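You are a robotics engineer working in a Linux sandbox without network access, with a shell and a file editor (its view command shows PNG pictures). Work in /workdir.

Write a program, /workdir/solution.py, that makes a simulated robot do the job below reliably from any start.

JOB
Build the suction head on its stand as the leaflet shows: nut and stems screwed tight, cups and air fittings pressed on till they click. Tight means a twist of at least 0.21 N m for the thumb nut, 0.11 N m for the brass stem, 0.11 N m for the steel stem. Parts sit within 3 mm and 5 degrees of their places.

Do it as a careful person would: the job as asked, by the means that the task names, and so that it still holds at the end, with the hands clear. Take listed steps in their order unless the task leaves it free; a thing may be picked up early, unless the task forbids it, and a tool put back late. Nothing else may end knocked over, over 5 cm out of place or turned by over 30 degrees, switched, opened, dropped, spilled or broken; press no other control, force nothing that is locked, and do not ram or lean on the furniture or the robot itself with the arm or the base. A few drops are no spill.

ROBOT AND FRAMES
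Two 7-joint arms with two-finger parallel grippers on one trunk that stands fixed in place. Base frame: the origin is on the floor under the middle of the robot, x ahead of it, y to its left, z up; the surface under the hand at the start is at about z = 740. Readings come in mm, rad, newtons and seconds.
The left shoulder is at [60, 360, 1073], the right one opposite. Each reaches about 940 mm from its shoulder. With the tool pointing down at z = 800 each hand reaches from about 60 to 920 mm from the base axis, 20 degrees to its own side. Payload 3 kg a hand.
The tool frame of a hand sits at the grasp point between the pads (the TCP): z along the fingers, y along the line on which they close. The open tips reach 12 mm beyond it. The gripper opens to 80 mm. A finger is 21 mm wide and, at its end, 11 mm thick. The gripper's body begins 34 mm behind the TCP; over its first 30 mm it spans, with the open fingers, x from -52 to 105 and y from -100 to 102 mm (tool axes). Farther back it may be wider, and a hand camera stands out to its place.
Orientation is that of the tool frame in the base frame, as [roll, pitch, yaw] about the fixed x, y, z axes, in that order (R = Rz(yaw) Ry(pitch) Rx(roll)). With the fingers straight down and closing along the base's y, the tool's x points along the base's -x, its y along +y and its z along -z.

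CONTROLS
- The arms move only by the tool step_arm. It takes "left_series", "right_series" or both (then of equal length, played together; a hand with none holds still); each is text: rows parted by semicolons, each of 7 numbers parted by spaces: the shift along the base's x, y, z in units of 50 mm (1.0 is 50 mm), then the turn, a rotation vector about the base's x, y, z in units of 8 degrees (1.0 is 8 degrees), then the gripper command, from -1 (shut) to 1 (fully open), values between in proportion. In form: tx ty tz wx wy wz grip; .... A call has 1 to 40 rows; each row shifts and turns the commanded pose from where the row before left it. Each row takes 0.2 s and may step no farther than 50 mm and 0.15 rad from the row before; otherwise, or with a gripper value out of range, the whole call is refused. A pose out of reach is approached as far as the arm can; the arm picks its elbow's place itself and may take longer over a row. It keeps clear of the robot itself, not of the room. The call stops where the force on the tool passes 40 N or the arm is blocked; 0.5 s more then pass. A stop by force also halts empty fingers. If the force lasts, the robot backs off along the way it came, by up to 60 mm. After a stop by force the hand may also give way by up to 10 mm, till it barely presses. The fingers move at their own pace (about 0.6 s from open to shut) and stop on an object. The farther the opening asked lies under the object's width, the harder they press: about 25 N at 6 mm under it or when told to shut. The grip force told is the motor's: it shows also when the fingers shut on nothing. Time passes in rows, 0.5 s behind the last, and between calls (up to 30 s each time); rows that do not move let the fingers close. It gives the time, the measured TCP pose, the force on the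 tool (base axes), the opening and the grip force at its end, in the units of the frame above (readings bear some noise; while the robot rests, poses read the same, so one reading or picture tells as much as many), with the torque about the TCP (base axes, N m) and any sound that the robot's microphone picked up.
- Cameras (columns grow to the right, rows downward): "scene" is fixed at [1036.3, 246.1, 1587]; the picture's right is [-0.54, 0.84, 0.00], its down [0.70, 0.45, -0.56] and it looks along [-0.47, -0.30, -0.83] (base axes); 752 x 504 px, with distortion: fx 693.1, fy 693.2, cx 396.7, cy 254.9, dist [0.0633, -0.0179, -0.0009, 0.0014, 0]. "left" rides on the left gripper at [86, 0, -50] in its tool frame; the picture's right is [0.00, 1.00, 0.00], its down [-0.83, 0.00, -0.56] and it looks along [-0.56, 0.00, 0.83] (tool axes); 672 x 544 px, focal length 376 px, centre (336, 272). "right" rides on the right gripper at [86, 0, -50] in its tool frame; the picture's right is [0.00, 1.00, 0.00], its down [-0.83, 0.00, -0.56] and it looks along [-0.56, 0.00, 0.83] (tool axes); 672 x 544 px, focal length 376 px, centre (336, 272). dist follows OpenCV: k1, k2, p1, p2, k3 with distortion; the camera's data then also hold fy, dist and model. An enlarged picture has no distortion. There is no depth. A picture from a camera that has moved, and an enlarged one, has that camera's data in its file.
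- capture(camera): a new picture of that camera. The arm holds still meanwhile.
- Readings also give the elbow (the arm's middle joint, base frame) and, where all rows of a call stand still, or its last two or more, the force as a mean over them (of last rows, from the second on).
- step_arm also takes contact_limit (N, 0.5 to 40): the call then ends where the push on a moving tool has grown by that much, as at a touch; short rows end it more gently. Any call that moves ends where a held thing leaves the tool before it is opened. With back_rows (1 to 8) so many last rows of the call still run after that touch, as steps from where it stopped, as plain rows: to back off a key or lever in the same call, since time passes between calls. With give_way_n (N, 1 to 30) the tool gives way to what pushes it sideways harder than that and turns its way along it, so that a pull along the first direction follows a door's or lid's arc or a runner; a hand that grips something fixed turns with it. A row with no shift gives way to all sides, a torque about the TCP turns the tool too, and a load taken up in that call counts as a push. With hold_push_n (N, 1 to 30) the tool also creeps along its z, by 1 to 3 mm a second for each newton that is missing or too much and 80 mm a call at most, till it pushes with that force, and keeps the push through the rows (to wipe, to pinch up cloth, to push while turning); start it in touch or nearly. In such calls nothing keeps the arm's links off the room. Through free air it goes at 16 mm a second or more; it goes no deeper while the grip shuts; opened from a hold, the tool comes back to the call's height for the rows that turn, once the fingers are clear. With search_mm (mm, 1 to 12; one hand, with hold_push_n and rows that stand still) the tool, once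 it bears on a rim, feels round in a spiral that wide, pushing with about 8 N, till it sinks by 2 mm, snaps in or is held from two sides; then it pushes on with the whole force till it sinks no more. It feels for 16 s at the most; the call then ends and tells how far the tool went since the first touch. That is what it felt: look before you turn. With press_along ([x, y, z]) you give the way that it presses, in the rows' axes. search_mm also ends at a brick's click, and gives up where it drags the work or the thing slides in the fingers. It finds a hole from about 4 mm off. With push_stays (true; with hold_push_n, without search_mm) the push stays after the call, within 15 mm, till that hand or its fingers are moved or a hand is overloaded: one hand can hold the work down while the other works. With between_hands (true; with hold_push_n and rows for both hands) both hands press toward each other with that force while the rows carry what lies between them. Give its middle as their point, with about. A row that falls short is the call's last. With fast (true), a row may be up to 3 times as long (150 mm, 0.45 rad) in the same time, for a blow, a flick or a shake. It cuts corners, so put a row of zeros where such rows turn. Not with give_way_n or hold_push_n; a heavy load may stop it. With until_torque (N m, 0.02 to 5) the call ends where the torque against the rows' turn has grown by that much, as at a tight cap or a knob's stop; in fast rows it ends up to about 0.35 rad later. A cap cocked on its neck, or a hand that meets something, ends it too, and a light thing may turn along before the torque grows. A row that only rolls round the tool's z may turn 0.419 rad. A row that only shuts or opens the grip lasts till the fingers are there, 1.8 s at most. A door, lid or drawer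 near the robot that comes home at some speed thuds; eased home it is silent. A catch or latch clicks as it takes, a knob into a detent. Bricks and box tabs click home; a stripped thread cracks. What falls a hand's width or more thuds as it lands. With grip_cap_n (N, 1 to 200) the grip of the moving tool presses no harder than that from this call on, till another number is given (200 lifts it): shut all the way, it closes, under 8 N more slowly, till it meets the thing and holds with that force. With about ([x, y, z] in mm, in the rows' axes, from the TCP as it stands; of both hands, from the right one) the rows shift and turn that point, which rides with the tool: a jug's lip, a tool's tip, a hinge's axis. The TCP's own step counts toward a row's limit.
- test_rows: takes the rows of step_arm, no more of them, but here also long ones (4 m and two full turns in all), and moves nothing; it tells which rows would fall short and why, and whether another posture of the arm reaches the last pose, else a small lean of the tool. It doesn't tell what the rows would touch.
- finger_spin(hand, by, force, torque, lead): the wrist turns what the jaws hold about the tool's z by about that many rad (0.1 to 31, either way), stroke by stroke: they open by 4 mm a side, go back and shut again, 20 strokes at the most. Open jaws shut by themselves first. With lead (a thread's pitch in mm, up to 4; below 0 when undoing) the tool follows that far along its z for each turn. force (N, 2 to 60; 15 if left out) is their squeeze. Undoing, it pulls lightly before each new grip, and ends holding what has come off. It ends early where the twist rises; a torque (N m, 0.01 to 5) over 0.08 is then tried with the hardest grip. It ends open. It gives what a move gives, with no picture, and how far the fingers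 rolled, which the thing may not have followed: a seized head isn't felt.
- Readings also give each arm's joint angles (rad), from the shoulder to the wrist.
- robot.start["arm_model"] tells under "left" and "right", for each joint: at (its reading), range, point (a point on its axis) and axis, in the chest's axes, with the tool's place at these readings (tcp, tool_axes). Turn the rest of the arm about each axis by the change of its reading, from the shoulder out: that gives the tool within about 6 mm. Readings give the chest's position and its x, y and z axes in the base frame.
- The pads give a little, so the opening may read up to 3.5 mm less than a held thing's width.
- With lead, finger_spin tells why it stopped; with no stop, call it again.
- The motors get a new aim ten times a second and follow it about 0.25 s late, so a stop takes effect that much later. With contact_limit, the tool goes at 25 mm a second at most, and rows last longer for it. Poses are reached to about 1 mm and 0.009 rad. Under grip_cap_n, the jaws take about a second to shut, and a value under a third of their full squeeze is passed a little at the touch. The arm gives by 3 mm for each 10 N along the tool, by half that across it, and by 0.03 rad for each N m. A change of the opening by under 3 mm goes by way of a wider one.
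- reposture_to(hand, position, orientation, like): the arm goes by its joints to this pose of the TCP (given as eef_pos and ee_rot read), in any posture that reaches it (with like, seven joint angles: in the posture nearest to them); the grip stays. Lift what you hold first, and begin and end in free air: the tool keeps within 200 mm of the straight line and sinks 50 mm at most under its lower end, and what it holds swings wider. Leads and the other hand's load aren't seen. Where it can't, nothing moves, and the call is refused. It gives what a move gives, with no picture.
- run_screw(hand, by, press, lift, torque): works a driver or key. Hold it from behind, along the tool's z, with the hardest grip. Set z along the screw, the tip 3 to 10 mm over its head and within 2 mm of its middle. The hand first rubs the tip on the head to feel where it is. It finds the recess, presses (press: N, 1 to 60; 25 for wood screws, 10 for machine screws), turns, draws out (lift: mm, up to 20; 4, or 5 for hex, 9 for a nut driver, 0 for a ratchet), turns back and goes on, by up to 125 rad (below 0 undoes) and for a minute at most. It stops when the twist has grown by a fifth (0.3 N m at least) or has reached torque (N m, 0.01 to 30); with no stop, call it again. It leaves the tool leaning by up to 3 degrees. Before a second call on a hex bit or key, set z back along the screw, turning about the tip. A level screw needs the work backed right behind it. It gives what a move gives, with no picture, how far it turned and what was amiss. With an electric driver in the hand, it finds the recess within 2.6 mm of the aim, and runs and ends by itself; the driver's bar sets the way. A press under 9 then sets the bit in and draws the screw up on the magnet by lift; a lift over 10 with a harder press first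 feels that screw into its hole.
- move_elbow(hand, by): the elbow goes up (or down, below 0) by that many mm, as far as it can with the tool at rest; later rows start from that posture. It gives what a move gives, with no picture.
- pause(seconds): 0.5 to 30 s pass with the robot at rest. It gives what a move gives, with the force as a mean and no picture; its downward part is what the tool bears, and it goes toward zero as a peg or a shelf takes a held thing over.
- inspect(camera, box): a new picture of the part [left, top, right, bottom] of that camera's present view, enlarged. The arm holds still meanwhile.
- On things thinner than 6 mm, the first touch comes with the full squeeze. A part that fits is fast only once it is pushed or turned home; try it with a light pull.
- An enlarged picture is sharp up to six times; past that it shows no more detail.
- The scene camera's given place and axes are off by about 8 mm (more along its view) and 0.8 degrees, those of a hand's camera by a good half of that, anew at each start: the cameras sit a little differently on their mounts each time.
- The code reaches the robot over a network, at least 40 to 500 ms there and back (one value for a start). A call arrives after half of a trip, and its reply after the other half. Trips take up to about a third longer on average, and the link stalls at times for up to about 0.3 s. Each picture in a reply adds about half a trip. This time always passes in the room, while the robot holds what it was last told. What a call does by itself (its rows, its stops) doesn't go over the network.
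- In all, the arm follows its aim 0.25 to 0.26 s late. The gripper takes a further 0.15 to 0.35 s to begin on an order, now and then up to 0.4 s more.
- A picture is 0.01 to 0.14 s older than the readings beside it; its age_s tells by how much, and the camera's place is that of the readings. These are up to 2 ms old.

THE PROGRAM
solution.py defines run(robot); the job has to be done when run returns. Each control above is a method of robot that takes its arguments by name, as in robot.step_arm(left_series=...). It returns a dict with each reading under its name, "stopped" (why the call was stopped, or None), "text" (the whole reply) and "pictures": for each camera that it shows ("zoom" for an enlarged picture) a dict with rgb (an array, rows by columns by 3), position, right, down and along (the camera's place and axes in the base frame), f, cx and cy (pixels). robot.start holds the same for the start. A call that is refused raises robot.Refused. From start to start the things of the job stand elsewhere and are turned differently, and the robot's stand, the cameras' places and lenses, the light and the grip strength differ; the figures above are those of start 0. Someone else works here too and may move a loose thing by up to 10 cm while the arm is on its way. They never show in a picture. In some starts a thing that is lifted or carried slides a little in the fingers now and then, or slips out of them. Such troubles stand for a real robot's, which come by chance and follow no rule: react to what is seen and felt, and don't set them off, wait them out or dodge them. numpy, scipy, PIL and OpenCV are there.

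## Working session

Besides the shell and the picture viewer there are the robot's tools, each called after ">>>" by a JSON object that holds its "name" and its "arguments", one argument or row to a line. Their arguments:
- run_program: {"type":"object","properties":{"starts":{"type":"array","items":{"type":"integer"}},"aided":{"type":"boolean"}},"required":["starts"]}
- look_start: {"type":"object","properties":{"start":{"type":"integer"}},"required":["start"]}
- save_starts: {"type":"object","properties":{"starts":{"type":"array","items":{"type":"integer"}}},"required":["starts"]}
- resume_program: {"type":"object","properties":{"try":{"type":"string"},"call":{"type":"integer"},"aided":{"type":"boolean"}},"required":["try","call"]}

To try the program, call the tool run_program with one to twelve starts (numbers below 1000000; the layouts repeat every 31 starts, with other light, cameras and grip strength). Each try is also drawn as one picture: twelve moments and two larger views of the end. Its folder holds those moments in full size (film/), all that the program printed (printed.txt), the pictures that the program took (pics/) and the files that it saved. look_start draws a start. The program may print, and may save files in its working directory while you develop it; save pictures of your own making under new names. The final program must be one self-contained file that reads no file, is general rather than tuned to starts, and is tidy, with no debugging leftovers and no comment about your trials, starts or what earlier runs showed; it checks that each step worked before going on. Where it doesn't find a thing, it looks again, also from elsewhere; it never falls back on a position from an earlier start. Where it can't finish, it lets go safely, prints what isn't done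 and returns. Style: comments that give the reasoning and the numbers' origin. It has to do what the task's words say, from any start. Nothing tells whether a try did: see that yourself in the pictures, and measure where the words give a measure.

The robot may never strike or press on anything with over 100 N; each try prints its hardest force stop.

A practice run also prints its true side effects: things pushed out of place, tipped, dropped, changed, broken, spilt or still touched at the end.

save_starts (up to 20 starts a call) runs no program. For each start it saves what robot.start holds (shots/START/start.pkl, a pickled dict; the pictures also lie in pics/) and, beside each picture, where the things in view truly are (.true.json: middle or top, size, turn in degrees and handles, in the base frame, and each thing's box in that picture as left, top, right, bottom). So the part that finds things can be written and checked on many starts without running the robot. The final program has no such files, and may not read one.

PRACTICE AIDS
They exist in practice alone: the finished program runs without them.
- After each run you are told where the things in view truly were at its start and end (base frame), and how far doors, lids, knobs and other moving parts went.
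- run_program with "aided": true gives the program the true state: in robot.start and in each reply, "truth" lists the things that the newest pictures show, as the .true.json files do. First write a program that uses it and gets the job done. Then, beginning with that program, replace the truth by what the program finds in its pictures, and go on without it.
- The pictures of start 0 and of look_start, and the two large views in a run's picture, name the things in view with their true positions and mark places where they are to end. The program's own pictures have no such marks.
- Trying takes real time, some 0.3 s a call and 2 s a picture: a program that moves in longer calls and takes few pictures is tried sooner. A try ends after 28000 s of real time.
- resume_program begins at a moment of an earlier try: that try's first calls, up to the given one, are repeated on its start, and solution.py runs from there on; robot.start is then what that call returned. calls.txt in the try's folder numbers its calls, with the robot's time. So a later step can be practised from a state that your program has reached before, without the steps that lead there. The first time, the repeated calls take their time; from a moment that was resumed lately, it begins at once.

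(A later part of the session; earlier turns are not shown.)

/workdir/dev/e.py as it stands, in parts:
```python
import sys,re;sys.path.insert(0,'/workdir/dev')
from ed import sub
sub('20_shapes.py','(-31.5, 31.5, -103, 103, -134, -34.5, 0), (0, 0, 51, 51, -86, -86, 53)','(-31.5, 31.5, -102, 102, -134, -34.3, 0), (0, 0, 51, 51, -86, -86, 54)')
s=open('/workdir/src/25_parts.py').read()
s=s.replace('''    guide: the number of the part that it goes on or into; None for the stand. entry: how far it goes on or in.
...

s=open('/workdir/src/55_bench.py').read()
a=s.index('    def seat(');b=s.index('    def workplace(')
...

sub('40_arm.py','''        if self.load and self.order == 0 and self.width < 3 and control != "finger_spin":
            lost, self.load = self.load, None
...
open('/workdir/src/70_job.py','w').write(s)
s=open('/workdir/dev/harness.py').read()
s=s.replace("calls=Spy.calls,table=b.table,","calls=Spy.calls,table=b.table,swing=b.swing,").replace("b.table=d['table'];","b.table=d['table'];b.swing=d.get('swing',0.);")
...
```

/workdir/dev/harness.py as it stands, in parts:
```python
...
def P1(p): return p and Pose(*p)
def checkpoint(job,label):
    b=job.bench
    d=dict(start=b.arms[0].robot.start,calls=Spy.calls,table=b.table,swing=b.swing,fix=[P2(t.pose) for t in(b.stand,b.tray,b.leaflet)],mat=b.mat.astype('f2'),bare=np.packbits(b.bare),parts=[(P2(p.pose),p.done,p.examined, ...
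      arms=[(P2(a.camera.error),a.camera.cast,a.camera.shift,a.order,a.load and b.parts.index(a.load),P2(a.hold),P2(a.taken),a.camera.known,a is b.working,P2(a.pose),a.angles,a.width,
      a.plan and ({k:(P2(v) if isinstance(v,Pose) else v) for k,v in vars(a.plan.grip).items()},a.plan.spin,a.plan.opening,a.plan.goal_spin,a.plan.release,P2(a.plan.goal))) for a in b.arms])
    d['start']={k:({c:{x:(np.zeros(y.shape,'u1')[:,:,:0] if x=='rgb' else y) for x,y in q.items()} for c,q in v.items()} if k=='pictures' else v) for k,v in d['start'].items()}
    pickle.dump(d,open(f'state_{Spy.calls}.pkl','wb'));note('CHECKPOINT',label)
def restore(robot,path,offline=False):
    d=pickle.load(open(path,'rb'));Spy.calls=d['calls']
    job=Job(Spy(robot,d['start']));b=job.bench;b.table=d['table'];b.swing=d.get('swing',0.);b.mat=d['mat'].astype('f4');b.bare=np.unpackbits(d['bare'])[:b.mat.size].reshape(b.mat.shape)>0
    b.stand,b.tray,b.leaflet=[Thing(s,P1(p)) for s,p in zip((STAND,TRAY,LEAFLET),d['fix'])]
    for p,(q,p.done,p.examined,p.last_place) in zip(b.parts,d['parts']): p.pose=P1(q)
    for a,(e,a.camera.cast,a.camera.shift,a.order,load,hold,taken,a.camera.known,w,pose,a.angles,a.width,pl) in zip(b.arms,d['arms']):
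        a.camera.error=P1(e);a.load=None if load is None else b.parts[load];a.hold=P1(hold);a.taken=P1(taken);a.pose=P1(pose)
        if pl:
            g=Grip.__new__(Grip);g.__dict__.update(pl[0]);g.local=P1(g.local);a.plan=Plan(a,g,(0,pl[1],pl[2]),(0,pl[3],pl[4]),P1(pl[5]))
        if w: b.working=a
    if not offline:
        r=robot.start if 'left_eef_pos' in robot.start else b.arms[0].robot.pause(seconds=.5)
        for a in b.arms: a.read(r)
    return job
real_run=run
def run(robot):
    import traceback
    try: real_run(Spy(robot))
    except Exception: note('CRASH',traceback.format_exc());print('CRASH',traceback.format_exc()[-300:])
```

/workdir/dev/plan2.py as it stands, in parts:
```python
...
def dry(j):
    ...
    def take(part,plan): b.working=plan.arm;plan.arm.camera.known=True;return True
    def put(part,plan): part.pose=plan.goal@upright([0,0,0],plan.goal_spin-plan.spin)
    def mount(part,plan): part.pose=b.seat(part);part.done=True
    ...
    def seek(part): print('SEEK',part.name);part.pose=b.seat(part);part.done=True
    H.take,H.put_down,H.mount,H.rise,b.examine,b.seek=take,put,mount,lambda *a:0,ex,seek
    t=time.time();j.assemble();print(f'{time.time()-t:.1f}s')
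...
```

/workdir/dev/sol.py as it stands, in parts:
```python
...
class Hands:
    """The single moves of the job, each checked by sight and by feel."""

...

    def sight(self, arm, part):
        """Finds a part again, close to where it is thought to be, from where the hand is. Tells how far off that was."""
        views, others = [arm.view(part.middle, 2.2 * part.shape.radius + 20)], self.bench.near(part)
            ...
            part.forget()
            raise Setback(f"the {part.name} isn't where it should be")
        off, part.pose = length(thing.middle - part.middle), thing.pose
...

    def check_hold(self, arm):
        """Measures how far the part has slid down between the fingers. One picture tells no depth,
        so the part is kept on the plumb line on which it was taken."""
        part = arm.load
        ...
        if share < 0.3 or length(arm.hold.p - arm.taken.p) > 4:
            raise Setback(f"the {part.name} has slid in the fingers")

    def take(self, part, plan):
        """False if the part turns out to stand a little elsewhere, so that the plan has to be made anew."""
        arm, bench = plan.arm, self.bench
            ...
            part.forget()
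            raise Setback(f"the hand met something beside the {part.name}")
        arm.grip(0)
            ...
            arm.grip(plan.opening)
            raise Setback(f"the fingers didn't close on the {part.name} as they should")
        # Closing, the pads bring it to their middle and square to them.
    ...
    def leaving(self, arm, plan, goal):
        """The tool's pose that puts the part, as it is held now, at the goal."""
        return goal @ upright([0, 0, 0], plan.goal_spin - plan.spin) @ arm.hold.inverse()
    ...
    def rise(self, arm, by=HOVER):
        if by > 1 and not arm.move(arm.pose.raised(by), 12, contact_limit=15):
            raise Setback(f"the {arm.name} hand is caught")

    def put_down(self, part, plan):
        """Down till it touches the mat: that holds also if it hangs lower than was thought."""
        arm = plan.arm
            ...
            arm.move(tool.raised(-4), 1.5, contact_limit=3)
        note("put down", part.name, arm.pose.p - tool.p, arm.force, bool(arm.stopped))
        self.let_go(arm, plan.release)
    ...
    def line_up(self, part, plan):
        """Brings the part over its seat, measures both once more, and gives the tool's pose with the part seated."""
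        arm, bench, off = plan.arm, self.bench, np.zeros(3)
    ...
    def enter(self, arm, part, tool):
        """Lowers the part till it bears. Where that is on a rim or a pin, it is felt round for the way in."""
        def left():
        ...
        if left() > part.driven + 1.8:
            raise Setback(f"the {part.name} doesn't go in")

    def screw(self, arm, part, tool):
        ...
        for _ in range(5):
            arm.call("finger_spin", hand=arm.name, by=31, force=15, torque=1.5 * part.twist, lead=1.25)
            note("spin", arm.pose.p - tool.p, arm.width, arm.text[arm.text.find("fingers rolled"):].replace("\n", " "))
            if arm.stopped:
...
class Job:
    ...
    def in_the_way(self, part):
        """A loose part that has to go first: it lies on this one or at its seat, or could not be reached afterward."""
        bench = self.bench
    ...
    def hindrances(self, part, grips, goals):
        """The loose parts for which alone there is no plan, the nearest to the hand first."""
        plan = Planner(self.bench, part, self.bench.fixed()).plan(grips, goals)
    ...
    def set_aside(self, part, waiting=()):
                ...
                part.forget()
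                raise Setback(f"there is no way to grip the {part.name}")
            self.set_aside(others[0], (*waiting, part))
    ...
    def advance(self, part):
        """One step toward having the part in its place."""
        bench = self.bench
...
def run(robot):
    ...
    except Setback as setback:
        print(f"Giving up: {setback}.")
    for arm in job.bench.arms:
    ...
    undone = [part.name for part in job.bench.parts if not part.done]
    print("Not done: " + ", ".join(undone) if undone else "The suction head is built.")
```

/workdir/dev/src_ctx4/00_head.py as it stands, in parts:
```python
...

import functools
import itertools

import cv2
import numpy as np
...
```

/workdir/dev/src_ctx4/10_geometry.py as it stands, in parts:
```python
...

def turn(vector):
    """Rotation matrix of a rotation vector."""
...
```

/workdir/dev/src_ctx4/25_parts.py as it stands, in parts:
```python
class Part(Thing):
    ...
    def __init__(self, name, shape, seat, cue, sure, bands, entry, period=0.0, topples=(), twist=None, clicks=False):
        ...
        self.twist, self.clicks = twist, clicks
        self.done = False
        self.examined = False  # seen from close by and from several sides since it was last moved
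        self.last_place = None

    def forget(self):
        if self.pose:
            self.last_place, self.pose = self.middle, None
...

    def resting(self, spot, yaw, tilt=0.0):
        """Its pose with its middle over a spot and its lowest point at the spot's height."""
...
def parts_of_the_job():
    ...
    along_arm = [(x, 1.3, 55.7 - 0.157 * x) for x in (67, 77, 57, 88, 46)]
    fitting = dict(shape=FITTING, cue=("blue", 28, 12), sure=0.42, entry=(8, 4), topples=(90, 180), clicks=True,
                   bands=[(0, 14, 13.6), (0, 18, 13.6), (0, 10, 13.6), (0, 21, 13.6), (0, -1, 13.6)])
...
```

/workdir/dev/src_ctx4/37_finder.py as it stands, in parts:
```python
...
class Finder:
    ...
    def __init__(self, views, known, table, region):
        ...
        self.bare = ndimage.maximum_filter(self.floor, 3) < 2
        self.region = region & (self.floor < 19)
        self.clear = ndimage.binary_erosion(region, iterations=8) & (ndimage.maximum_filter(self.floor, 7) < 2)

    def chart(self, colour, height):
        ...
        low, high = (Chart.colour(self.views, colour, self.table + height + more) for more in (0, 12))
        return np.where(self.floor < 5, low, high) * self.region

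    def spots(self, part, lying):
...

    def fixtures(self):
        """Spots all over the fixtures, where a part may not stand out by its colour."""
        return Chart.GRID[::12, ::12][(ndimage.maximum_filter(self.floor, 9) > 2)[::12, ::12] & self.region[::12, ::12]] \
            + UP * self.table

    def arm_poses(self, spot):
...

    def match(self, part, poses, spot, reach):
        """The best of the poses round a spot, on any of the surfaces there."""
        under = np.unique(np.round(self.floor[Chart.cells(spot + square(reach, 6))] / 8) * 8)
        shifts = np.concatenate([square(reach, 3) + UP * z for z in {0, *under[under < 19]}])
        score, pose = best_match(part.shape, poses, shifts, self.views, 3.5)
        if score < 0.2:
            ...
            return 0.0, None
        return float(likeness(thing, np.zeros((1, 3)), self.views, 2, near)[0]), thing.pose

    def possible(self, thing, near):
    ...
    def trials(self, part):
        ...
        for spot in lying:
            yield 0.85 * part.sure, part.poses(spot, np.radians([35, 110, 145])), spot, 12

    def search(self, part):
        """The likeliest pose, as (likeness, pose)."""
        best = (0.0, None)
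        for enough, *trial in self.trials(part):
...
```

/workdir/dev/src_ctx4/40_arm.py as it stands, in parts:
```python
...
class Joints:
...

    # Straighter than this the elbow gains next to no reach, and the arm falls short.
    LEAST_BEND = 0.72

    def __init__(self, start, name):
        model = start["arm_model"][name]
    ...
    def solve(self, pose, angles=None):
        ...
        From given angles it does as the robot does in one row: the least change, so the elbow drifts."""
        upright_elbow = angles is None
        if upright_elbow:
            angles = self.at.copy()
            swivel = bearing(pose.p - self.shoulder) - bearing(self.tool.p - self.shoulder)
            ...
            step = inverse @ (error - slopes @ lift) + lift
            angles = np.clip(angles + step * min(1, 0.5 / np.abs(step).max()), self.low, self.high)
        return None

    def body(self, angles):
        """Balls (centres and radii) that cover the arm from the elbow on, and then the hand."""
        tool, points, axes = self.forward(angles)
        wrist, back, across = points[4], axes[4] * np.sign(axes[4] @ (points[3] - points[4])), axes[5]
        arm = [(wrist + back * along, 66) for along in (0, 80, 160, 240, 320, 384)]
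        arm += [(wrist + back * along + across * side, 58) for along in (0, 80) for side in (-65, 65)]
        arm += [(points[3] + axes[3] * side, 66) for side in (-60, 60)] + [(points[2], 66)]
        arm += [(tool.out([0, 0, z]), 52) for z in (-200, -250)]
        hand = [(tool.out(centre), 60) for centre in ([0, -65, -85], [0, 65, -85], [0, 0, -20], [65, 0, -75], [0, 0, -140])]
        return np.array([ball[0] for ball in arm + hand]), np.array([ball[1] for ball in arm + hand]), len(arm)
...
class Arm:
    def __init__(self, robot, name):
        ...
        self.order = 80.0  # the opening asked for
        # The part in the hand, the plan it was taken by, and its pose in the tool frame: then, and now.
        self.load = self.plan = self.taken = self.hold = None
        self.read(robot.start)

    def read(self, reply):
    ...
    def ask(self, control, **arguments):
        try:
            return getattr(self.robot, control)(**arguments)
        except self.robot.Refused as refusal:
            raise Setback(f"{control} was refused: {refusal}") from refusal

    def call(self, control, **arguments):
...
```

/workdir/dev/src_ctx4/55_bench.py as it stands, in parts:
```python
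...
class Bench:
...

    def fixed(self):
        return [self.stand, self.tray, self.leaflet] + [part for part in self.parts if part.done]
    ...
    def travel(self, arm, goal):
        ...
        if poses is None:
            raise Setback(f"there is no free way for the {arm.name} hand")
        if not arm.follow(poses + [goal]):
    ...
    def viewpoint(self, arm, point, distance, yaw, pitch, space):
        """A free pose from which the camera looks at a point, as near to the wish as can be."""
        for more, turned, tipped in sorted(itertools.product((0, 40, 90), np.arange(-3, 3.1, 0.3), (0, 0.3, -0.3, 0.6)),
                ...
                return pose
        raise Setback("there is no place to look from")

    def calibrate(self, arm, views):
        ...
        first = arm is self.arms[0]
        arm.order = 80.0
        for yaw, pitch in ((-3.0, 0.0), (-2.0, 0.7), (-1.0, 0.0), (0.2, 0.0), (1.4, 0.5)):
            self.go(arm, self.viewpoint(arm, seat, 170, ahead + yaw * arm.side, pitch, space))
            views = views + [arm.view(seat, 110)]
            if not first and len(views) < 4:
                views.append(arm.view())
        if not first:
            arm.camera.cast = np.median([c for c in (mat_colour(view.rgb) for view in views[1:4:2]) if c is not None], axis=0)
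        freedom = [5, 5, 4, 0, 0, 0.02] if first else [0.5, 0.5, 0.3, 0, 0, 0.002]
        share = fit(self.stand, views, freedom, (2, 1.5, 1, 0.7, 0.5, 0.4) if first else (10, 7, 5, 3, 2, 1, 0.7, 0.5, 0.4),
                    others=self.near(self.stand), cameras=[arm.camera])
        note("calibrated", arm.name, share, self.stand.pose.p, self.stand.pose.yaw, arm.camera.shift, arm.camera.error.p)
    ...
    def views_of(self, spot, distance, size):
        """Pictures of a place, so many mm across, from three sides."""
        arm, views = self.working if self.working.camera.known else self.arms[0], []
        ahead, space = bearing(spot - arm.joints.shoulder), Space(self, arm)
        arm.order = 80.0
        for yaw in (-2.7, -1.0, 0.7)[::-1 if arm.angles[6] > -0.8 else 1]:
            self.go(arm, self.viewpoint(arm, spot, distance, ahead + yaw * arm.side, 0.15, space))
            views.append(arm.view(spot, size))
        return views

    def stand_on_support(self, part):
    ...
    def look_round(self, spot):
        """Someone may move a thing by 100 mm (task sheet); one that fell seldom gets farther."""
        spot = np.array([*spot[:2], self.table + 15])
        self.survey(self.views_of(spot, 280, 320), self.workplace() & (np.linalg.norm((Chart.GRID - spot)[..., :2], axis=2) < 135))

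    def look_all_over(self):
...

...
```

```bash
cd /workdir && python3 - <<'P'
import sys;sys.path.insert(0,'/workdir/dev')
from ed import sub
sub('00_head.py','import functools\n','import collections\nimport functools\n')
sub('00_head.py','import itertools\n','import itertools\nimport re\n')
sub('25_parts.py','entry=(8, 4)','entry=(8, 1.5)')
sub('25_parts.py','''        self.done = False
        self.examined = False  # seen from close by and from several sides since it was last moved
        self.last_place = None
''','''        self.done = False
        self.clicked = False  # heard since it was last lifted
        self.examined = False  # seen from close by and from several sides since it was last moved
        self.last_place = None  # where to look first once it is lost
        self.misses = []  # places where it was expected, but not seen
''')
sub('25_parts.py','''    def resting(self''','''    def miss(self):
        self.misses.append(self.middle)
        self.forget()

    def resting(self''')
sub('40_arm.py','''    # Straighter than this the elbow gains next to no reach, and the arm falls short.
    LEAST_BEND = 0.72
''','''    # Straighter than this the elbow gains next to no reach, and the arm falls short.
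    # A pose is only chosen with some bend to spare, as the elbow may drift on the way there.
    LEAST_BEND, SPARE_BEND = 0.6, 0.12
''')
sub('40_arm.py','''        upright_elbow = angles is None
''','''        upright_elbow = angles is None
        low = self.low + self.SPARE_BEND * np.eye(7)[3] * upright_elbow
''')
sub('40_arm.py','np.abs(step).max()), self.low, self.high)','np.abs(step).max()), low, self.high)')
sub('40_arm.py','''        self.load = self.plan = self.taken = self.hold = None
''','''        self.load = self.plan = self.taken = self.hold = None
        self.hover = None  # while the hand is among things: the place in free air that it came from
''')
sub('40_arm.py','''            return getattr(self.robot, control)(**arguments)
        except self.robot.Refused as refusal:
            raise Setback(f"{control} was refused: {refusal}") from refusal
''','''            reply = getattr(self.robot, control)(**arguments)
        except self.robot.Refused as refusal:
            raise Setback(f"{control} was refused: {refusal}") from refusal
        if self.load and re.search(r"heard:.*(snap|click)", reply["text"]):
            self.load.clicked = True
        return reply
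''')
# finder: any height, misses
sub('37_finder.py','''        self.region = region & (self.floor < 19)
''','''        self.region = region
''')
sub('37_finder.py','''        return np.where(self.floor < 5, low, high) * self.region
''','''        return np.where(self.floor < 5, low, high) * self.region * (self.floor < 19)
''')
sub('37_finder.py','''        shifts = np.concatenate([square(reach, 3) + UP * z for z in {0, *under[under < 19]}])
''','''        shifts = np.concatenate([square(reach, 3) + UP * z for z in {0, *under[under < highest]}])
''')
sub('37_finder.py','''    def match(self, part, poses, spot, reach):
        """The best of the poses round a spot, on any of the surfaces there."""
''','''    def match(self, part, poses, spot, reach, highest=19):
        """The best of the poses round a spot, on any of the surfaces there up to the highest."""
''')
sub('37_finder.py','''        return float(likeness(thing, np.zeros((1, 3)), self.views, 2, near)[0]), thing.pose
''','''        # What looked like the part there before and then wasn't has to look more like it each time.
        doubt = 0.8 ** sum(length(place - thing.middle) < 12 for place in part.misses)
        return doubt * float(likeness(thing, np.zeros((1, 3)), self.views, 2, near)[0]), thing.pose
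''')
sub('37_finder.py','''            yield 0.85 * part.sure, part.poses(spot, np.radians([35, 110, 145])), spot, 12
''','''            yield 0.85 * part.sure, part.poses(spot, np.radians([35, 110, 145])), spot, 12
        # One that fell may also lie on top of the head, or beneath its arm.
        for spot in self.fixtures(19) if part.last_place is not None and part.shape is not ARM else []:
            yield 0.85 * part.sure, part.poses(spot, [0, *part.topples]), spot, 12, 85
''')
sub('37_finder.py','''    def fixtures(self):
        """Spots all over the fixtures, where a part may not stand out by its colour."""
        return Chart.GRID[::12, ::12][(ndimage.maximum_filter(self.floor, 9) > 2)[::12, ::12] & self.region[::12, ::12]] \\
            + UP * self.table
''','''    def fixtures(self, height=2):
        """Spots all over what stands so high or higher, where a part may not stand out by its colour."""
        near = (ndimage.maximum_filter(self.floor, 9) > height) & self.region
        return Chart.GRID[::12, ::12][near[::12, ::12]] + UP * self.table
''')
sub('37_finder.py','for z in {0, *under[under < highest]}])','for z in {0, 8 * (highest > 19), *under[under < highest]}])')

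sub('55_bench.py','''        """Pictures of a place, so many mm across, from three sides."""
        arm, views = self.working if self.working.camera.known else self.arms[0], []
        ahead, space = bearing(spot - arm.joints.shoulder), Space(self, arm)
        arm.order = 80.0
        for yaw in (-2.7, -1.0, 0.7)[::-1 if arm.angles[6] > -0.8 else 1]:
            self.go(arm, self.viewpoint(arm, spot, distance, ahead + yaw * arm.side, 0.15, space))
            views.append(arm.view(spot, size))
        return views
''','''        """Pictures of a place, so many mm across, from up to three sides; by the other arm if this one can't get there."""
        views = []
        for arm in sorted(self.arms, key=self.toll):
            ahead, space = bearing(spot - arm.joints.shoulder), Space(self, arm)
            for yaw in (-2.7, -1.0, 0.7)[::-1 if arm.angles[6] > -0.8 else 1]:
                pose = self.viewpoint(arm, spot, distance, ahead + yaw * arm.side, 0.15, space)
                if pose and not arm.camera.known:
                    self.calibrate(arm, [])
                if pose and self.go_if_free(arm, pose):
                    views.append(arm.view(spot, size))
            if views:
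                break
        return views
''')
sub('55_bench.py','''        raise Setback("there is no place to look from")
''','''        return None

    def go_if_free(self, arm, pose):
        """One place to look from is as good as the next, so those without a way to them are left out."""
        arm.order = 80.0
        try:
            self.go(arm, pose)
        except NoWay:
            return False
        return True
''')
sub('55_bench.py','''"""A free pose from which the camera looks at a point, as near to the wish as can be."""''','''"""A free pose from which the camera looks at a point, as near to the wish as can be; None if there is none."""''')
sub('55_bench.py','raise Setback(f"there is no free way','raise NoWay(f"there is no free way')
sub('10_geometry.py','''def turn(vector):''','''class NoWay(Setback):
    """A hand can't get to where it was to go, and hasn't moved."""


def turn(vector):''')
sub('55_bench.py','''        arm.order = 80.0
        for yaw, pitch in ((-3.0, 0.0), (-2.0, 0.7), (-1.0, 0.0), (0.2, 0.0), (1.4, 0.5)):
            self.go(arm, self.viewpoint(arm, seat, 170, ahead + yaw * arm.side, pitch, space))
            views = views + [arm.view(seat, 110)]
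            if not first and len(views) < 4:
                views.append(arm.view())
        if not first:
''','''        for yaw, pitch in ((-3.0, 0.0), (-2.0, 0.7), (-1.0, 0.0), (0.2, 0.0), (1.4, 0.5)):
            pose = self.viewpoint(arm, seat, 170, ahead + yaw * arm.side, pitch, space)
            if pose and self.go_if_free(arm, pose):
                views = views + [arm.view(seat, 110)]
                if not first and len(views) < 4:
                    views.append(arm.view())
        if len(views) < 5:
            raise Setback(f"the {arm.name} camera doesn't get to see the stand")
        if not first:
''')
sub('55_bench.py','''        spot = np.array([*spot[:2], self.table + 15])
        self.survey(self.views_of(spot, 280, 320), self.workplace() & (np.linalg.norm((Chart.GRID - spot)[..., :2], axis=2) < 135))
''','''        spot = np.array([*spot[:2], self.table + 15])
        views = self.views_of(spot, 280, 320)
        if views:
            self.survey(views, self.workplace() & (np.linalg.norm((Chart.GRID - spot)[..., :2], axis=2) < 135))
''')
sub('55_bench.py','''        arm, views = self.arms[0], []
        arm.order = 80.0
        for pose in self.lookouts():
            self.go(arm, pose)
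            views.append(arm.panorama())
        self.survey(views, self.workplace())
''','''        arm = self.arms[0]
        self.survey([arm.panorama() for pose in self.lookouts() if self.go_if_free(arm, pose)], self.workplace())

    def find_at_seat(self, part, views):
        """Looks for a part on or in its seat, anywhere from home to just about to enter."""
        seat, others = self.seat(part), [other for other in self.fixed() if other is not part]
        poses = [seat @ upright([0, 0, 0], yaw) for yaw in (np.arange(0, np.pi, 0.2) if part.period == np.pi else [0.0])]
        shifts = np.concatenate([square(3, 1.5) + UP * height for height in np.arange(0, part.entry + 2, 1.5)])
        thing = Thing(part.shape, best_match(part.shape, poses, shifts, views, 2, others)[1])
        share = fit(thing, views, [1.5, 1.5, 2, 0, 0, 0.05 * bool(part.period)], others=others)
        score = likeness(thing, NO_SHIFT, views, 1, others)[0]
        note("at seat?", part.name, thing.pose.p - seat.p, wrap(thing.pose.yaw - seat.yaw), share, score)
        return thing.pose if score > 0.7 * part.sure and share > 0.55 else None

    def at_seat(self, part):
        off = part.pose.p - self.seat(part).p
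        return part.pose.tilt < 0.01 and length(off[:2]) < 5 and -3 < off[2] < part.entry + 3
''')
sub('55_bench.py','''        """Looks where it was last, then all over, then at one piece of the bench after the other from nearer by."""
        if part.last_place is not None:
            self.look_round(part.last_place)
''','''        """Looks where it was last, then all over, then at one piece of the bench after the other from nearer by."""
        seated = Thing(part.shape, self.seat(part))
        if part.last_place is not None and length((part.last_place - seated.middle)[:2]) < 25:
            part.pose = self.find_at_seat(part, self.views_of(seated.middle, 190, 2.2 * part.shape.radius + 40))
        if part.last_place is not None and part.pose is None:
            self.look_round(part.last_place)
''')
sub('55_bench.py','''        if score < 0.7 * part.sure:
            part.forget()''','''        if score < 0.7 * part.sure:
            part.miss()''')
P
cat > src/70_job.py <<'E'
# ---------------------------------------------------------------------------
# Taking, carrying and fitting the parts.
# ---------------------------------------------------------------------------

DOWN = [0, 0, -1]


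class Hands:
    """The single moves of the job, each checked by sight and by feel."""

    def __init__(self, bench):
        self.bench = bench

    # Seeing.

    def sight(self, arm, part):
        """Finds a part again, close to where it is thought to be, from where the hand is. Tells how far off that was."""
        views, others = [arm.view(part.middle, 2.2 * part.shape.radius + 20)], self.bench.near(part)
        if part.shape is ARM:
            views.append(arm.view(part.pose.p, 90))
        turning = 0.1 * bool(part.period or part.pose.tilt > 0.01)
        thing = Thing(part.shape, best_match(part.shape, [part.pose], square(6, 1.5), views, 2, others, True)[1])
        share = fit(thing, views, [3, 3, 0, 0, 0, turning], others=others)
        score = likeness(thing, NO_SHIFT, views, 1, others, True)[0]
        note("sight", part.name, thing.pose.p - part.pose.p, wrap(thing.pose.yaw - part.pose.yaw), share, score)
        if score < 0.6 * part.sure or share < 0.5:
            part.miss()
            raise Setback(f"the {part.name} isn't where it should be")
        off, part.pose = length(thing.middle - part.middle), thing.pose
        return off

    def check_hold(self, arm):
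        """Measures how far the part has slid down between the fingers. One picture tells no depth,
        so the part is kept on the plumb line on which it was taken."""
        part = arm.load
        view = arm.view(part.pose.p if part.shape is ARM else part.middle - 8 * UP, min(110, 2.2 * part.shape.radius + 35))
        pose, slides, found = view.tool @ arm.hold, np.arange(-1.5, 48, 1.5), []
        scores = likeness(Thing(part.shape, pose), -slides[:, None] * UP, [view], 2, past_fingers=True)
        for slide in {0.0, slides[scores.argmax()]}:
            thing = Thing(part.shape, pose.raised(-slide))
            share = fit(thing, [view], [0.03, 0.03, 1.5, 0, 0, 0.03 * bool(part.period)])
            score = likeness(thing, NO_SHIFT, [view], 1, past_fingers=True)[0]
            note("hold", part.name, slide, thing.pose.p - pose.p, wrap(thing.pose.yaw - pose.yaw), share, score, arm.width)
            found.append((share * score * (0.8 if slide else 1), share, thing.pose))
        _, share, pose = max(found, key=lambda match: match[0])
        if share > 0.45:
            arm.hold = view.tool.inverse() @ pose
        if share < 0.3 or length(arm.hold.p - arm.taken.p) > 4:
            raise Setback(f"the {part.name} has slid in the fingers")

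    def measure_head(self, arm, spot):
        """Finds the tool arm, or else the flange, on the stand, and with it how far the head has swung.
        Gives how far it stands off the stand's middle."""
        bench = self.bench
        guide = bench.parts[2 if bench.parts[2].done else 0]
        views, others = [arm.view(spot, 85), arm.view()], bench.near(guide) + [arm.load] * bool(arm.load)
        poses = [bench.seat(guide).turned(UP * (swing - bench.swing)) for swing in np.arange(-0.05, 0.051, 0.01)]
        thing = Thing(guide.shape, best_match(guide.shape, poses, square(1.5, 1.5), views, 1.5, others, True)[1])
        share = fit(thing, views, [1, 1, 0, 0, 0, 0.015], others=others)
        off = thing.pose.p - bench.seat(guide).p
        note("head", off, bench.swing, wrap(thing.pose.yaw - bench.stand.pose.yaw), share)
        if share < 0.45 or length(off) > 2.5:
            return np.zeros(3)
        bench.swung(wrap(thing.pose.yaw - bench.stand.pose.yaw))
        return off

    # Going in among things, and out again.

    def approach(self, arm, tool, way, height):
        """From free air along a stance's way, to so high over the tool's pose. False if the hand met something."""
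        arm.hover, above = tool.p + way, tool.raised(way[2])
        return arm.follow(line(arm.pose, above, 8) + line(above, tool.raised(height), 10), contact_limit=6)

    def withdraw(self, arm):
        """Back the way it came: up, and then out."""
        if arm.hover is not None:
            above = arm.pose.raised(max(0.0, arm.hover[2] - arm.pose.p[2]))
            if not arm.follow(line(arm.pose, above, 12) + line(above, Pose(arm.hover, above.R), 12), contact_limit=15):
                raise Setback(f"the {arm.name} hand is caught")
            arm.hover = None

    def grasp(self, part, plan):
        """False if the part turns out to stand a little elsewhere, so that the plan has to be made anew."""
        arm, bench, (_, spin, opening, way) = plan.arm, self.bench, plan.take
        if not arm.camera.known:
            bench.calibrate(arm, [])
        arm.order = opening
        bench.go(arm, plan.grip.tool(part.pose, spin).shifted(way))
        if not part.clicked and self.sight(arm, part) > 2.5:
            return False
        tool = plan.grip.tool(part.pose, spin)
        if self.approach(arm, tool, way, 5):
            # On a thin part every millimetre of pad counts, so the fingertips feel for what it lies on.
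            arm.move(tool.raised(-1.8 * plan.grip.thin), 2, contact_limit=3)
        if arm.pose.p[2] > tool.p[2] + 2.5:
            bench.blocked.append(tool)
            part.forget()
            raise Setback(f"the hand met something beside the {part.name}")
        arm.grip(0)
        note("width", arm.width, plan.grip.width, arm.pose.p - tool.p)
        # The pads give by up to 3.5 mm (task sheet).
        if not -4 < arm.width - plan.grip.width < 2.5:
            part.forget()
            arm.grip(opening)
            raise Setback(f"the fingers didn't close on the {part.name} as they should")
        # Closing, the pads bring it to their middle and square to them.
        hold = arm.pose.inverse() @ part.pose
        for axis in (2, 0) if part.shape is ARM else (2,):
            hold.R = swing(hold.R[:, axis], hold.R[:, axis] * [1, 0, 1]) @ hold.R
        centre = plan.grip.tool(Pose(), spin).p
        hold.p += arm.pose.into(part.pose.out(centre)) - hold.out(centre)
        hold.p[1] -= hold.out(centre)[1]
        arm.load, arm.hold, arm.taken, arm.plan, arm.origin = part, hold, hold, plan, part.pose
        part.examined = False
        return True

    def take(self, part, plan):
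        if not self.grasp(part, plan):
            return False
        part.clicked = False
        self.withdraw(plan.arm)
        self.check_hold(plan.arm)
        return True

    def leaving(self, plan, goal):
        """The tool's pose that puts the part, as it is held now, at the goal."""
        return plan.turned(goal) @ plan.arm.hold.inverse()

    def let_go(self, arm, opening):
        arm.load = None
        arm.grip(opening)

    def put_down(self, part, plan):
        """Down till it touches the mat: that holds also if it hangs lower than was thought."""
        arm, tool = plan.arm, self.leaving(plan, plan.goal)
        self.bench.go(arm, tool.shifted(plan.leave.way))
        if self.approach(arm, tool, plan.leave.way, 5):
            arm.move(tool.raised(-4), 1.5, contact_limit=3)
        note("put down", part.name, arm.pose.p - tool.p, arm.force, bool(arm.stopped))
        self.let_go(arm, plan.leave.opening)
        part.pose = plan.turned(plan.goal).shifted((arm.pose.p - tool.p) * [1, 1, 0])
        self.withdraw(arm)
        self.sight(arm, part)

    # Fitting a part.

    def line_up(self, part, plan):
        """Brings the part over its seat, measures both once more, and gives the tool's pose with the part seated."""
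        arm, bench, off = plan.arm, self.bench, np.zeros(3)
        bench.go(arm, self.leaving(plan, bench.seat(part)).shifted(plan.leave.way))
        if part.shape not in (FLANGE, ARM):
            off = self.measure_head(arm, bench.seat(part).p + UP * part.entry)
        self.check_hold(arm)
        return self.leaving(plan, bench.seat(part).shifted(off))

    def enter(self, arm, part, tool):
        """Lowers the part till it bears. Where that is on a rim or a pin, it is felt round for the way in."""
        def left():
            return 0.0 if part.clicked else arm.pose.p[2] - tool.p[2]

        arm.move(arm.pose.raised(-left() - 2), 3, contact_limit=5)
        note("lower", part.name, arm.pose.p - tool.p, arm.force, bool(arm.stopped))
        for width in (3, 4, 6):
            if left() < part.driven + 1.8 or left() > part.entry + 3.5:
                break
            if part.period and left() < part.entry - 4 or part.period and width > 3:
                # Its holes have to meet two pins: under a light push it is turned to and fro.
                hub = part.pose.p
                arm.follow([arm.pose.turned(UP * 0.07 * np.sin(a), hub) for a in np.arange(1, 17) * np.pi / 8],
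                           hold_push_n=4, press_along=DOWN, give_way_n=4)
                note("wiggle", arm.pose.p - tool.p, arm.force, arm.stopped)
            if left() > part.driven + 1.8:
                arm.rest(5, hold_push_n=8, search_mm=width, press_along=DOWN)
                note("search", arm.pose.p - tool.p, arm.force, arm.stopped)
        if left() > part.driven + 1.8:
            raise Setback(f"the {part.name} doesn't go in")

    def screw(self, arm, part, tool):
        """Spins it down till the twist rises, then tries it with the hardest grip for half as much again as is asked."""
        arm.load, wide = None, arm.width + 14
        for _ in range(6):
            # M8 has a pitch of 1.25 mm.
            arm.call("finger_spin", hand=arm.name, by=31, force=20, torque=1.5 * part.twist, lead=1.25)
            arm.order = arm.width
            note("spin", arm.pose.p - tool.p, arm.width, arm.text[arm.text.find("fingers rolled"):].replace("\n", " "))
            if "nothing" in (arm.stopped or ""):
                break
            if arm.stopped or arm.pose.p[2] < tool.p[2]:
                start = arm.pose
                arm.grip(0)
                before = arm.moment[2]
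                arm.follow([arm.pose.turned(-UP * 0.03 * row) for row in range(1, 17)], until_torque=1.5 * part.twist)
                note("twist", before, arm.moment[2], arm.width, wrap(arm.pose.yaw - start.yaw), arm.stopped)
                tight = "torque" in (arm.stopped or "")
                arm.grip(wide)
                arm.move(Pose(arm.pose.p, start.R))
                if tight:
                    return
        part.forget()
        arm.grip(wide)
        raise Setback(f"the {part.name} doesn't get tight")

    def press(self, arm, part, tool):
        """Harder and harder till it clicks. If no click is heard, a pull too light to lift the head tells."""
        for push in (12, 20, 30):
            if not part.clicked:
                arm.rest(5, hold_push_n=push, press_along=DOWN)
                note("press", push, arm.pose.p - tool.p, arm.force, arm.width, arm.stopped, part.clicked)
        if not part.clicked:
            arm.rest(5, hold_push_n=1, press_along=DOWN)
            if arm.move(arm.pose.raised(10), 1, contact_limit=4):
                raise Setback(f"the {part.name} doesn't click")
            part.clicked = True
            arm.move(tool, 1, contact_limit=6)

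    def fasten(self, part, plan, tool):
        arm, bench = plan.arm, self.bench
        self.enter(arm, part, tool)
        if part.twist:
            self.screw(arm, part, tool)
        elif part.clicks:
            self.press(arm, part, tool)
        if not part.twist:
            self.let_go(arm, plan.leave.opening)
        part.pose, part.done = bench.seat(part), True
        self.withdraw(arm)
        if not part.clicks:
            self.measure_head(arm, part.pose.p + UP * part.entry)
            self.sight(arm, part)
            part.pose = bench.seat(part)

    def mount(self, part, plan):
        arm, tool = plan.arm, self.line_up(part, plan)
        checkpoint(self, "over " + part.name)
        if self.approach(arm, tool, plan.leave.way, part.entry + 3):
            arm.settle(tool, 0.4)
        elif length((arm.pose.p - tool.p)[:2]) > 4:
            self.bench.blocked.append(tool)
            raise Setback(f"the hand met something beside the {part.name}'s seat")
        self.fasten(part, plan, tool)

    def centre(self, plan):
        """Shuts the fingers round the outer cup where that should be, which swings the head there."""
        arm, cup, (_, spin, opening, way) = plan.arm, self.bench.parts[8], plan.take
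        arm.order = opening
        self.bench.go(arm, plan.grip.tool(cup.pose, spin).shifted(way))
        self.measure_head(arm, cup.pose.p - 50 * UP)
        if abs(self.bench.swing) < 0.007:
            return True
        tool = plan.grip.tool(self.bench.stand.pose @ cup.seat, spin)
        if self.approach(arm, tool, way, 0):
            arm.settle(tool, 0.3)
            arm.grip(0)
            note("centred", arm.pose.p - tool.p, arm.force, arm.width)
            arm.grip(opening)
        self.withdraw(arm)
        return False


E
cat > src/80_job.py <<'E'
# ---------------------------------------------------------------------------
# The job: what to do next, and what to do when a step has failed.
# ---------------------------------------------------------------------------

class Job:
    SETBACKS = 10  # for each part
    STEPS = 40

    def __init__(self, robot):
        self.bench = Bench(robot)
        self.hands = Hands(self.bench)

    def in_the_way(self, part):
        """A loose part that has to go first: it lies on this one or at its seat, or could not be reached afterward."""
        bench = self.bench
        seated = Thing(part.shape, bench.seat(part))
        zone = footprint([seated], 6)
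        for other in bench.loose():
            if other is part:
                continue
            on_it = other.gap(part.cloud) < 2.5 and other.middle[2] > part.cloud[:, 2].min() + 4
            if on_it or zone[Chart.cells(other.cloud)].any():
                return other
            if seated.gap(other.cloud) < 130:
                now, then = (Planner(bench, other, bench.fixed() + more) for more in ([], [seated]))
                if not then.can_hold(moving_grips(other), other.pose, 1.5) and now.can_hold(moving_grips(other), other.pose, 1.5):
                    return other
        return None

    def hindrances(self, part, grips, goals):
        """The loose parts for which alone there is no plan, the nearest to the hand first."""
        plan = Planner(self.bench, part, self.bench.fixed()).plan(grips, goals)
        if plan is None:
            return []
        hands = [(Hand(stance.opening), plan.grip.tool(pose, stance.spin).shifted(shift))
                 for pose, stance in ((part.pose, plan.take), (plan.goal, plan.leave)) for shift in [0 * UP] + shifts_along(stance.way)]
        gaps = [(min(hand.gap(tool, other.cloud, 5) for hand, tool in hands), other)
                for other in self.bench.loose() if other is not part]
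        return [other for gap, other in sorted(gaps, key=lambda pair: pair[0]) if gap < 2]

    def next_places(self, part):
        """Where a part may go next, as lists of goals, the best list first. A part is stood up where it can,
        and if its turn has come, then at a place from which it can be mounted. Else it is laid on its side."""
        bench = self.bench
        if part.pose.tilt < 2.1 or not len(part.topples):
            places = bench.places(part)
            if part is bench.next_part():
                planner, seat = Planner(bench, part), [(0.0, bench.seat(part))]
                yield [(cost, place) for cost, place in places if planner.plan(mounting_grips(part), seat, place)]
            yield places
        if part.pose.tilt > 0.5 and len(part.topples):
            yield bench.places(part, part.topples[0])

    def set_aside(self, part, waiting=()):
        """Puts a part on a free place in easy reach."""
        bench = self.bench
        if part.pose.tilt > 0.01 and not part.examined:
            return bench.examine(part)
        for goals in self.next_places(part):
            plan = Planner(bench, part).plan(moving_grips(part), goals)
            note("aside", part.name, len(goals), plan and (plan.arm.name, round(plan.cost, 2), round(plan.grip.pitch, 2), plan.grip.local.p, plan.goal.p, plan.goal.tilt))
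            if plan:
                return self.hands.take(part, plan) and self.hands.put_down(part, plan)
            others = [other for other in self.hindrances(part, moving_grips(part), goals) if other not in waiting]
            if others:
                return self.set_aside(others[0], (*waiting, part))
        part.forget()
        raise Setback(f"there is no way to grip the {part.name}")

    def advance(self, part):
        """One step toward having the part in its place."""
        bench = self.bench
        for other in bench.parts:
            if other is not part and other.pose is None and other.last_place is not None:
                # A part that has just been lost may lie in the way, or on the place thought to be free.
                bench.look_round(other.last_place)
                other.last_place = None
        if part.pose is None:
            cover = [other for other in bench.loose() if other.pose.tilt > 0.01]
            return self.set_aside(cover[0]) if cover and part.last_place is None else bench.seek(part)
        if (part.twist or part.clicks) and bench.at_seat(part):
            return self.finish(part)
        other = self.in_the_way(part)
        if other or part.pose.tilt > 0.01:
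            return self.set_aside(other or part)
        goals = [(0.0, bench.seat(part))]
        plan = Planner(bench, part).plan(mounting_grips(part), goals)
        note("plan", part.name, plan and (plan.arm.name, round(plan.cost, 2), plan.grip.pitch, plan.grip.along, plan.grip.local.p, plan.take[2:], plan.leave[2:]))
        if plan is None:
            self.set_aside((self.hindrances(part, mounting_grips(part), goals) + [part])[0])
        elif self.hands.take(part, plan):
            self.hands.mount(part, plan)

    def finish(self, part):
        """A part that is on its thread or in its hole already may be fast there; pulling it would lift the whole head."""
        seat = self.bench.seat(part)
        if part.clicked:
            part.pose, part.done = seat, True
            return
        plan = Planner(self.bench, part).plan(mounting_grips(part), [(0.0, seat)], seat)
        if plan is None:
            raise Setback(f"there is no way to grip the {part.name} at its seat")
        if self.hands.grasp(part, plan):
            self.hands.fasten(part, plan, plan.arm.pose.raised(seat.p[2] - part.pose.p[2]))

    def recover(self):
        """Gets the hand out and empty: a part that it still holds is set down on a free place, or else where it was."""
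        bench, arm = self.bench, self.bench.working
        if arm.load and arm.load.clicked:
            self.hands.let_go(arm, arm.plan.leave.opening)
        self.hands.withdraw(arm)
        if arm.load:
            part, plan = arm.load, arm.plan
            tilt = 0.0 if abs(plan.grip.pitch) < 1.2 else part.topples[0]
            leave = Planner(bench, part).leave(arm, plan.grip, plan.take.spin, bench.places(part, tilt))
            self.hands.put_down(part, Plan(arm, plan.grip, plan.take, *(leave or (plan.take, arm.origin))))

    def persist(self, step, done, aim):
        """Repeats a step till it is done, recovering from each setback."""
        setbacks, troubled = 0, False
        for _ in range(self.STEPS):
            try:
                if troubled:
                    self.recover()
                troubled = False
                if done():
                    return
                checkpoint(self, "step " + aim)
                step()
            except Setback as setback:
                note("SETBACK", setback)
                setbacks, troubled = setbacks + 1, True
                if setbacks >= self.SETBACKS:
                    raise
        raise Setback(f"there are too many steps to {aim}")

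    def centre(self):
        """The play of the pins lets the head's tip swing by about as much as is allowed, so it is left in the middle."""
        bench, cup = self.bench, self.bench.parts[8]
        planner, across = Planner(bench, cup), [0.0, np.pi]
        for grip, arm in itertools.product(mounting_grips(cup), sorted(bench.arms, key=bench.toll)):
            stance = planner.best_stance(arm, grip, cup.pose, across)
            if stance:
                if not arm.camera.known:
                    bench.calibrate(arm, [])
                return any(self.hands.centre(Plan(arm, grip, stance, stance, cup.pose)) for _ in range(3))
        return False

    def inspect(self):
        """A last look at the head from three sides."""
        bench = self.bench
        views = bench.views_of(bench.stand.pose.out([75, 0, 80]), 260, 220)
        for part in bench.parts:
            bench.find_at_seat(part, views)

    def build(self):
        bench = self.bench
        views = bench.first_look()
        bench.calibrate(bench.arms[0], views)
        bench.survey(views, bench.workplace())
        self.assemble()

    def assemble(self):
        for part in self.bench.parts:
            self.persist(lambda: self.advance(part), lambda: part.done, f"mount the {part.name}")
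        checkpoint(self, "end")
        self.centre()
        self.inspect()

    def stand_back(self):
        """Whatever has happened, the hands end empty and clear."""
        for step in (self.recover, self.recover, *(functools.partial(self.bench.go_home, arm) for arm in self.bench.arms)):
            try:
                step()
            except Setback as setback:
                print(f"While standing back: {setback}.")


def run(robot):
    job = Job(robot)
    try:
        job.build()
    except Setback as setback:
        print(f"Giving up: {setback}.")
    job.stand_back()
    undone = [part.name for part in job.bench.parts if not part.done]
    print("Not done: " + ", ".join(undone) if undone else "The suction head is built.")
E
git mv 2>/dev/null; mv src/70_job.py src/70_hands.py
python3 - <<'P'
import sys;sys.path.insert(0,'/workdir/dev')
from ed import sub
sub('55_bench.py','''    def fixed(self):''','''    def next_part(self):
        return next((part for part in self.parts if not part.done), None)

    def fixed(self):''')
sub('40_arm.py','''        # The part in the hand, the plan it was taken by, and its pose in the tool frame: then, and now.
        self.load = self.plan = self.taken = self.hold = None''','''        # The part in the hand, where and by which plan it was taken, and its pose in the tool frame: then, and now.
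        self.load = self.origin = self.plan = self.taken = self.hold = None''')
s=open('/workdir/dev/harness.py').read()
a=s.index('def checkpoint');b=s.index('real_run=run')
s=s[:a]+'''def checkpoint(job,label):
    b=job.bench
    d=dict(start=b.arms[0].robot.start,calls=Spy.calls,table=b.table,swing=b.swing,fix=[P2(t.pose) for t in(b.stand,b.tray,b.leaflet)],mat=b.mat.astype('f2'),bare=np.packbits(b.bare),parts=[(P2(p.pose),p.done,p.examined,p.last_place) for p in b.parts],
      more=[(p.clicked,p.misses) for p in b.parts],blocked=[P2(t) for t in b.blocked],amore=[(a.hover,P2(a.origin)) for a in b.arms],
      arms=[(P2(a.camera.error),a.camera.cast,a.camera.shift,a.order,a.load and b.parts.index(a.load),P2(a.hold),P2(a.taken),a.camera.known,a is b.working,P2(a.pose),a.angles,a.width,
      a.plan and ({k:(P2(v) if isinstance(v,Pose) else v) for k,v in vars(a.plan.grip).items()},tuple(a.plan.take),tuple(a.plan.leave),P2(a.plan.goal))) for a in b.arms])
    d['start']={k:({c:{x:(np.zeros(y.shape,'u1')[:,:,:0] if x=='rgb' else y) for x,y in q.items()} for c,q in v.items()} if k=='pictures' else v) for k,v in d['start'].items()}
    pickle.dump(d,open(f'state_{Spy.calls}.pkl','wb'));note('CHECKPOINT',label)
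def restore(robot,path,offline=False):
    d=pickle.load(open(path,'rb'));Spy.calls=d['calls']
    job=Job(Spy(robot,d['start']));b=job.bench;b.table=d['table'];b.swing=d.get('swing',0.);b.mat=d['mat'].astype('f4');b.bare=np.unpackbits(d['bare'])[:b.mat.size].reshape(b.mat.shape)>0
    b.stand,b.tray,b.leaflet=[Thing(s,P1(p)) for s,p in zip((STAND,TRAY,LEAFLET),d['fix'])]
    for p,(q,p.done,p.examined,p.last_place) in zip(b.parts,d['parts']): p.pose=P1(q)
    for p,(p.clicked,p.misses) in zip(b.parts,d.get('more',[])): pass
    b.blocked=[P1(t) for t in d.get('blocked',[])]
    for a,(a.hover,o) in zip(b.arms,d.get('amore',[])): a.origin=P1(o)
    for a,(e,a.camera.cast,a.camera.shift,a.order,load,hold,taken,a.camera.known,w,pose,a.angles,a.width,pl) in zip(b.arms,d['arms']):
        a.camera.error=P1(e);a.load=None if load is None else b.parts[load];a.hold=P1(hold);a.taken=P1(taken);a.pose=P1(pose)
        if pl and len(pl)==4:
            g=Grip.__new__(Grip);g.__dict__.update(pl[0]);g.local=P1(g.local);a.plan=Plan(a,g,Stance(*pl[1]),Stance(*pl[2]),P1(pl[3]))
        if w: b.working=a
    if not offline:
        r=robot.start if 'left_eef_pos' in robot.start else b.arms[0].robot.pause(seconds=.5)
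        for a in b.arms: a.read(r)
    return job
'''+s[b:]
open('/workdir/dev/harness.py','w').write(s)
s=open('/workdir/dev/plan2.py').read()
s=s.replace("plan.goal@upright([0,0,0],plan.goal_spin-plan.spin)","plan.turned(plan.goal)").replace("H.take,H.put_down,H.mount,H.rise,b.examine,b.seek=take,put,mount,lambda *a:0,ex,seek","H.take,H.put_down,H.mount,H.withdraw,b.examine,b.seek,H.centre,j.inspect=take,put,mount,lambda *a:0,ex,seek,lambda p:print('centre',p.arm.name,p.grip.pitch,p.take) or True,lambda:0")
open('/workdir/dev/plan2.py','w').write(s)
P
./build.sh dev/harness.py; ls runs | tail -30 | tr '\n' ' '; T=300 N=60 W=170 dev/r.sh dev/plan2.py runs/010_start3 runs/010_start6
```

```text
005_start3 006_start3 007_start3 008_start3 009_start0 009_start10 009_start23 009_start5 010_start12 010_start15 010_start29 010_start3 010_start6 010_start7 011_start0 011_start3 012_start1 012_start25 012_start3 013_start25 013_start3 014_start3 015_start3 016_start3 017_start3 018_start3 019_start3 020_start3 021_start3 022_start3 runs/010_start3
plan tool flange ('left', np.float64(0.1), 0, 0, array([ 0.,  0., 38.]), (21.8, array([ 0.,  0., 50.])), (21.8, array([ 0.,  0., 50.])))
plan spacer ('left', np.float64(0.06), 0, 0, array([ 0. ,  0. , 14.5]), (65.8, array([ 0.,  0., 61.])), (65.8, array([ 0.,  0., 61.])))
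plan tool arm ('right', np.float64(1.39), 0, 67, array([ 0. ,  0. , 13.3]), (59.181000000000004, array([ 0.,  0., 50.])), (59.181000000000004, array([ 0.,  0., 50.])))
plan washer ('left', np.float64(0.52), 0, 0, array([ 0. ,  0. , 13.3]), (45.8, array([ 0.,  0., 50.])), (45.8, array([ 0.,  0., 50.])))
plan thumb nut None
aside thumb nut 7 ('right', np.float64(2.73), 0.45, array([ 0. ,  0. , 20.8]), array([ 712.  , -108.  ,  740.12]), 0.0)
plan thumb nut ('right', np.float64(0.0), 0, 0, array([ 0. ,  0. , 19.5]), (43.2, array([ 0.,  0., 50.])), (43.2, array([ 0.,  0., 50.])))
plan brass stem ('right', np.float64(0.0), 0, 0, array([ 0. ,  0. , 31.5]), (35.6, array([ 0.,  0., 50.])), (35.6, array([ 0.,  0., 50.])))
plan steel stem ('right', np.float64(0.0), 0, 0, array([ 0. ,  0. , 31.5]), (31.6, array([ 0.,  0., 50.])), (31.6, array([ 0.,  0., 50.])))
plan black cup ('left', np.float64(0.4), 0, 0, array([ 0.,  0., 25.]), (47.8, array([ 0.,  0., 50.])), (47.8, array([ 0.,  0., 50.])))
plan orange cup ('left', np.float64(0.0), 0, 0, array([ 0.,  0., 25.]), (37.8, array([ 0.,  0., 50.])), (37.8, array([ 0.,  0., 50.])))
plan inner air fitting ('left', np.float64(1.26), 0.3, 0, array([ 3. ,  0. , 25.6]), (27.6, array([ 0.,  0., 50.])), (27.6, array([ 0.,  0., 50.])))
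plan outer air fitting ('left', np.float64(7.68), 1.05, 0, array([ 6. ,  0. , 27.6]), (27.6, array([ 0.,  0., 50.])), (17.6, array([  0.01, -70.  ,  12.  ])))
centre left 0 Stance(cost=np.float64(0.11368149163294332), spin=3.141592653589793, opening=37.8, way=array([ 0.,  0., 50.]))
24.0s
runs/010_start6
plan tool flange ('left', np.float64(0.69), -0.15, 0, array([ 0. ,  0. , 38.1]), (21.8, array([ 0.,  0., 50.])), (21.8, array([ 0.,  0., 50.])))
plan spacer ('left', np.float64(0.16), 0, 0, array([ 0. ,  0. , 14.5]), (65.8, array([ 0.,  0., 61.])), (65.8, array([ 0.,  0., 61.])))
plan tool arm ('right', np.float64(4.21), 0, 46, array([ 6. ,  0. , 13.3]), (62.478, array([ 0.,  0., 50.])), (62.478, array([ 0.,  0., 50.])))
plan washer ('left', np.float64(0.77), 0, 0, array([-3. ,  0. , 13.3]), (45.8, array([ 0.,  0., 50.])), (45.8, array([ 0.,  0., 50.])))
plan thumb nut None
aside thumb nut 8 ('left', np.float64(2.87), 0.6, array([ 0.,  0., 22.]), array([584.  , -76.  , 740.29]), 0.0)
plan thumb nut ('left', np.float64(0.05), 0, 0, array([ 0. ,  0. , 19.5]), (43.2, array([ 0.,  0., 50.])), (43.2, array([ 0.,  0., 50.])))
plan brass stem ('right', np.float64(0.73), 0, 0, array([ 0. ,  0. , 31.5]), (35.6, array([ 0.,  0., 50.])), (35.6, array([ 0.,  0., 50.])))
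aside steel stem 8 None
aside steel stem 8 None
aside steel stem 24 None
SETBACK there is no way to grip the steel stem
SEEK steel stem
plan black cup ('right', np.float64(0.0), 0, 0, array([ 0.,  0., 25.]), (47.8, array([ 0.,  0., 50.])), (47.8, array([ 0.,  0., 50.])))
plan orange cup ('left', np.float64(0.95), 0.15, 0, array([ 0. ,  0. , 25.1]), (37.8, array([ 0.,  0., 50.])), (37.8, array([ 0.,  0., 50.])))
plan inner air fitting ('left', np.float64(1.26), 0.3, 0, array([ 3. ,  0. , 25.6]), (27.6, array([ 0.,  0., 50.])), (27.6, array([ 0.,  0., 50.])))
plan outer air fitting ('left', np.float64(7.58), 1.05, 0, array([ 6. ,  0. , 27.6]), (27.6, array([ 0.,  0., 50.])), (17.6, array([  0.04, -70.  ,  12.  ])))
centre left 0 Stance(cost=np.float64(0.12271151773394001), spin=3.141592653589793, opening=37.8, way=array([ 0.,  0., 50.]))
41.6s
```

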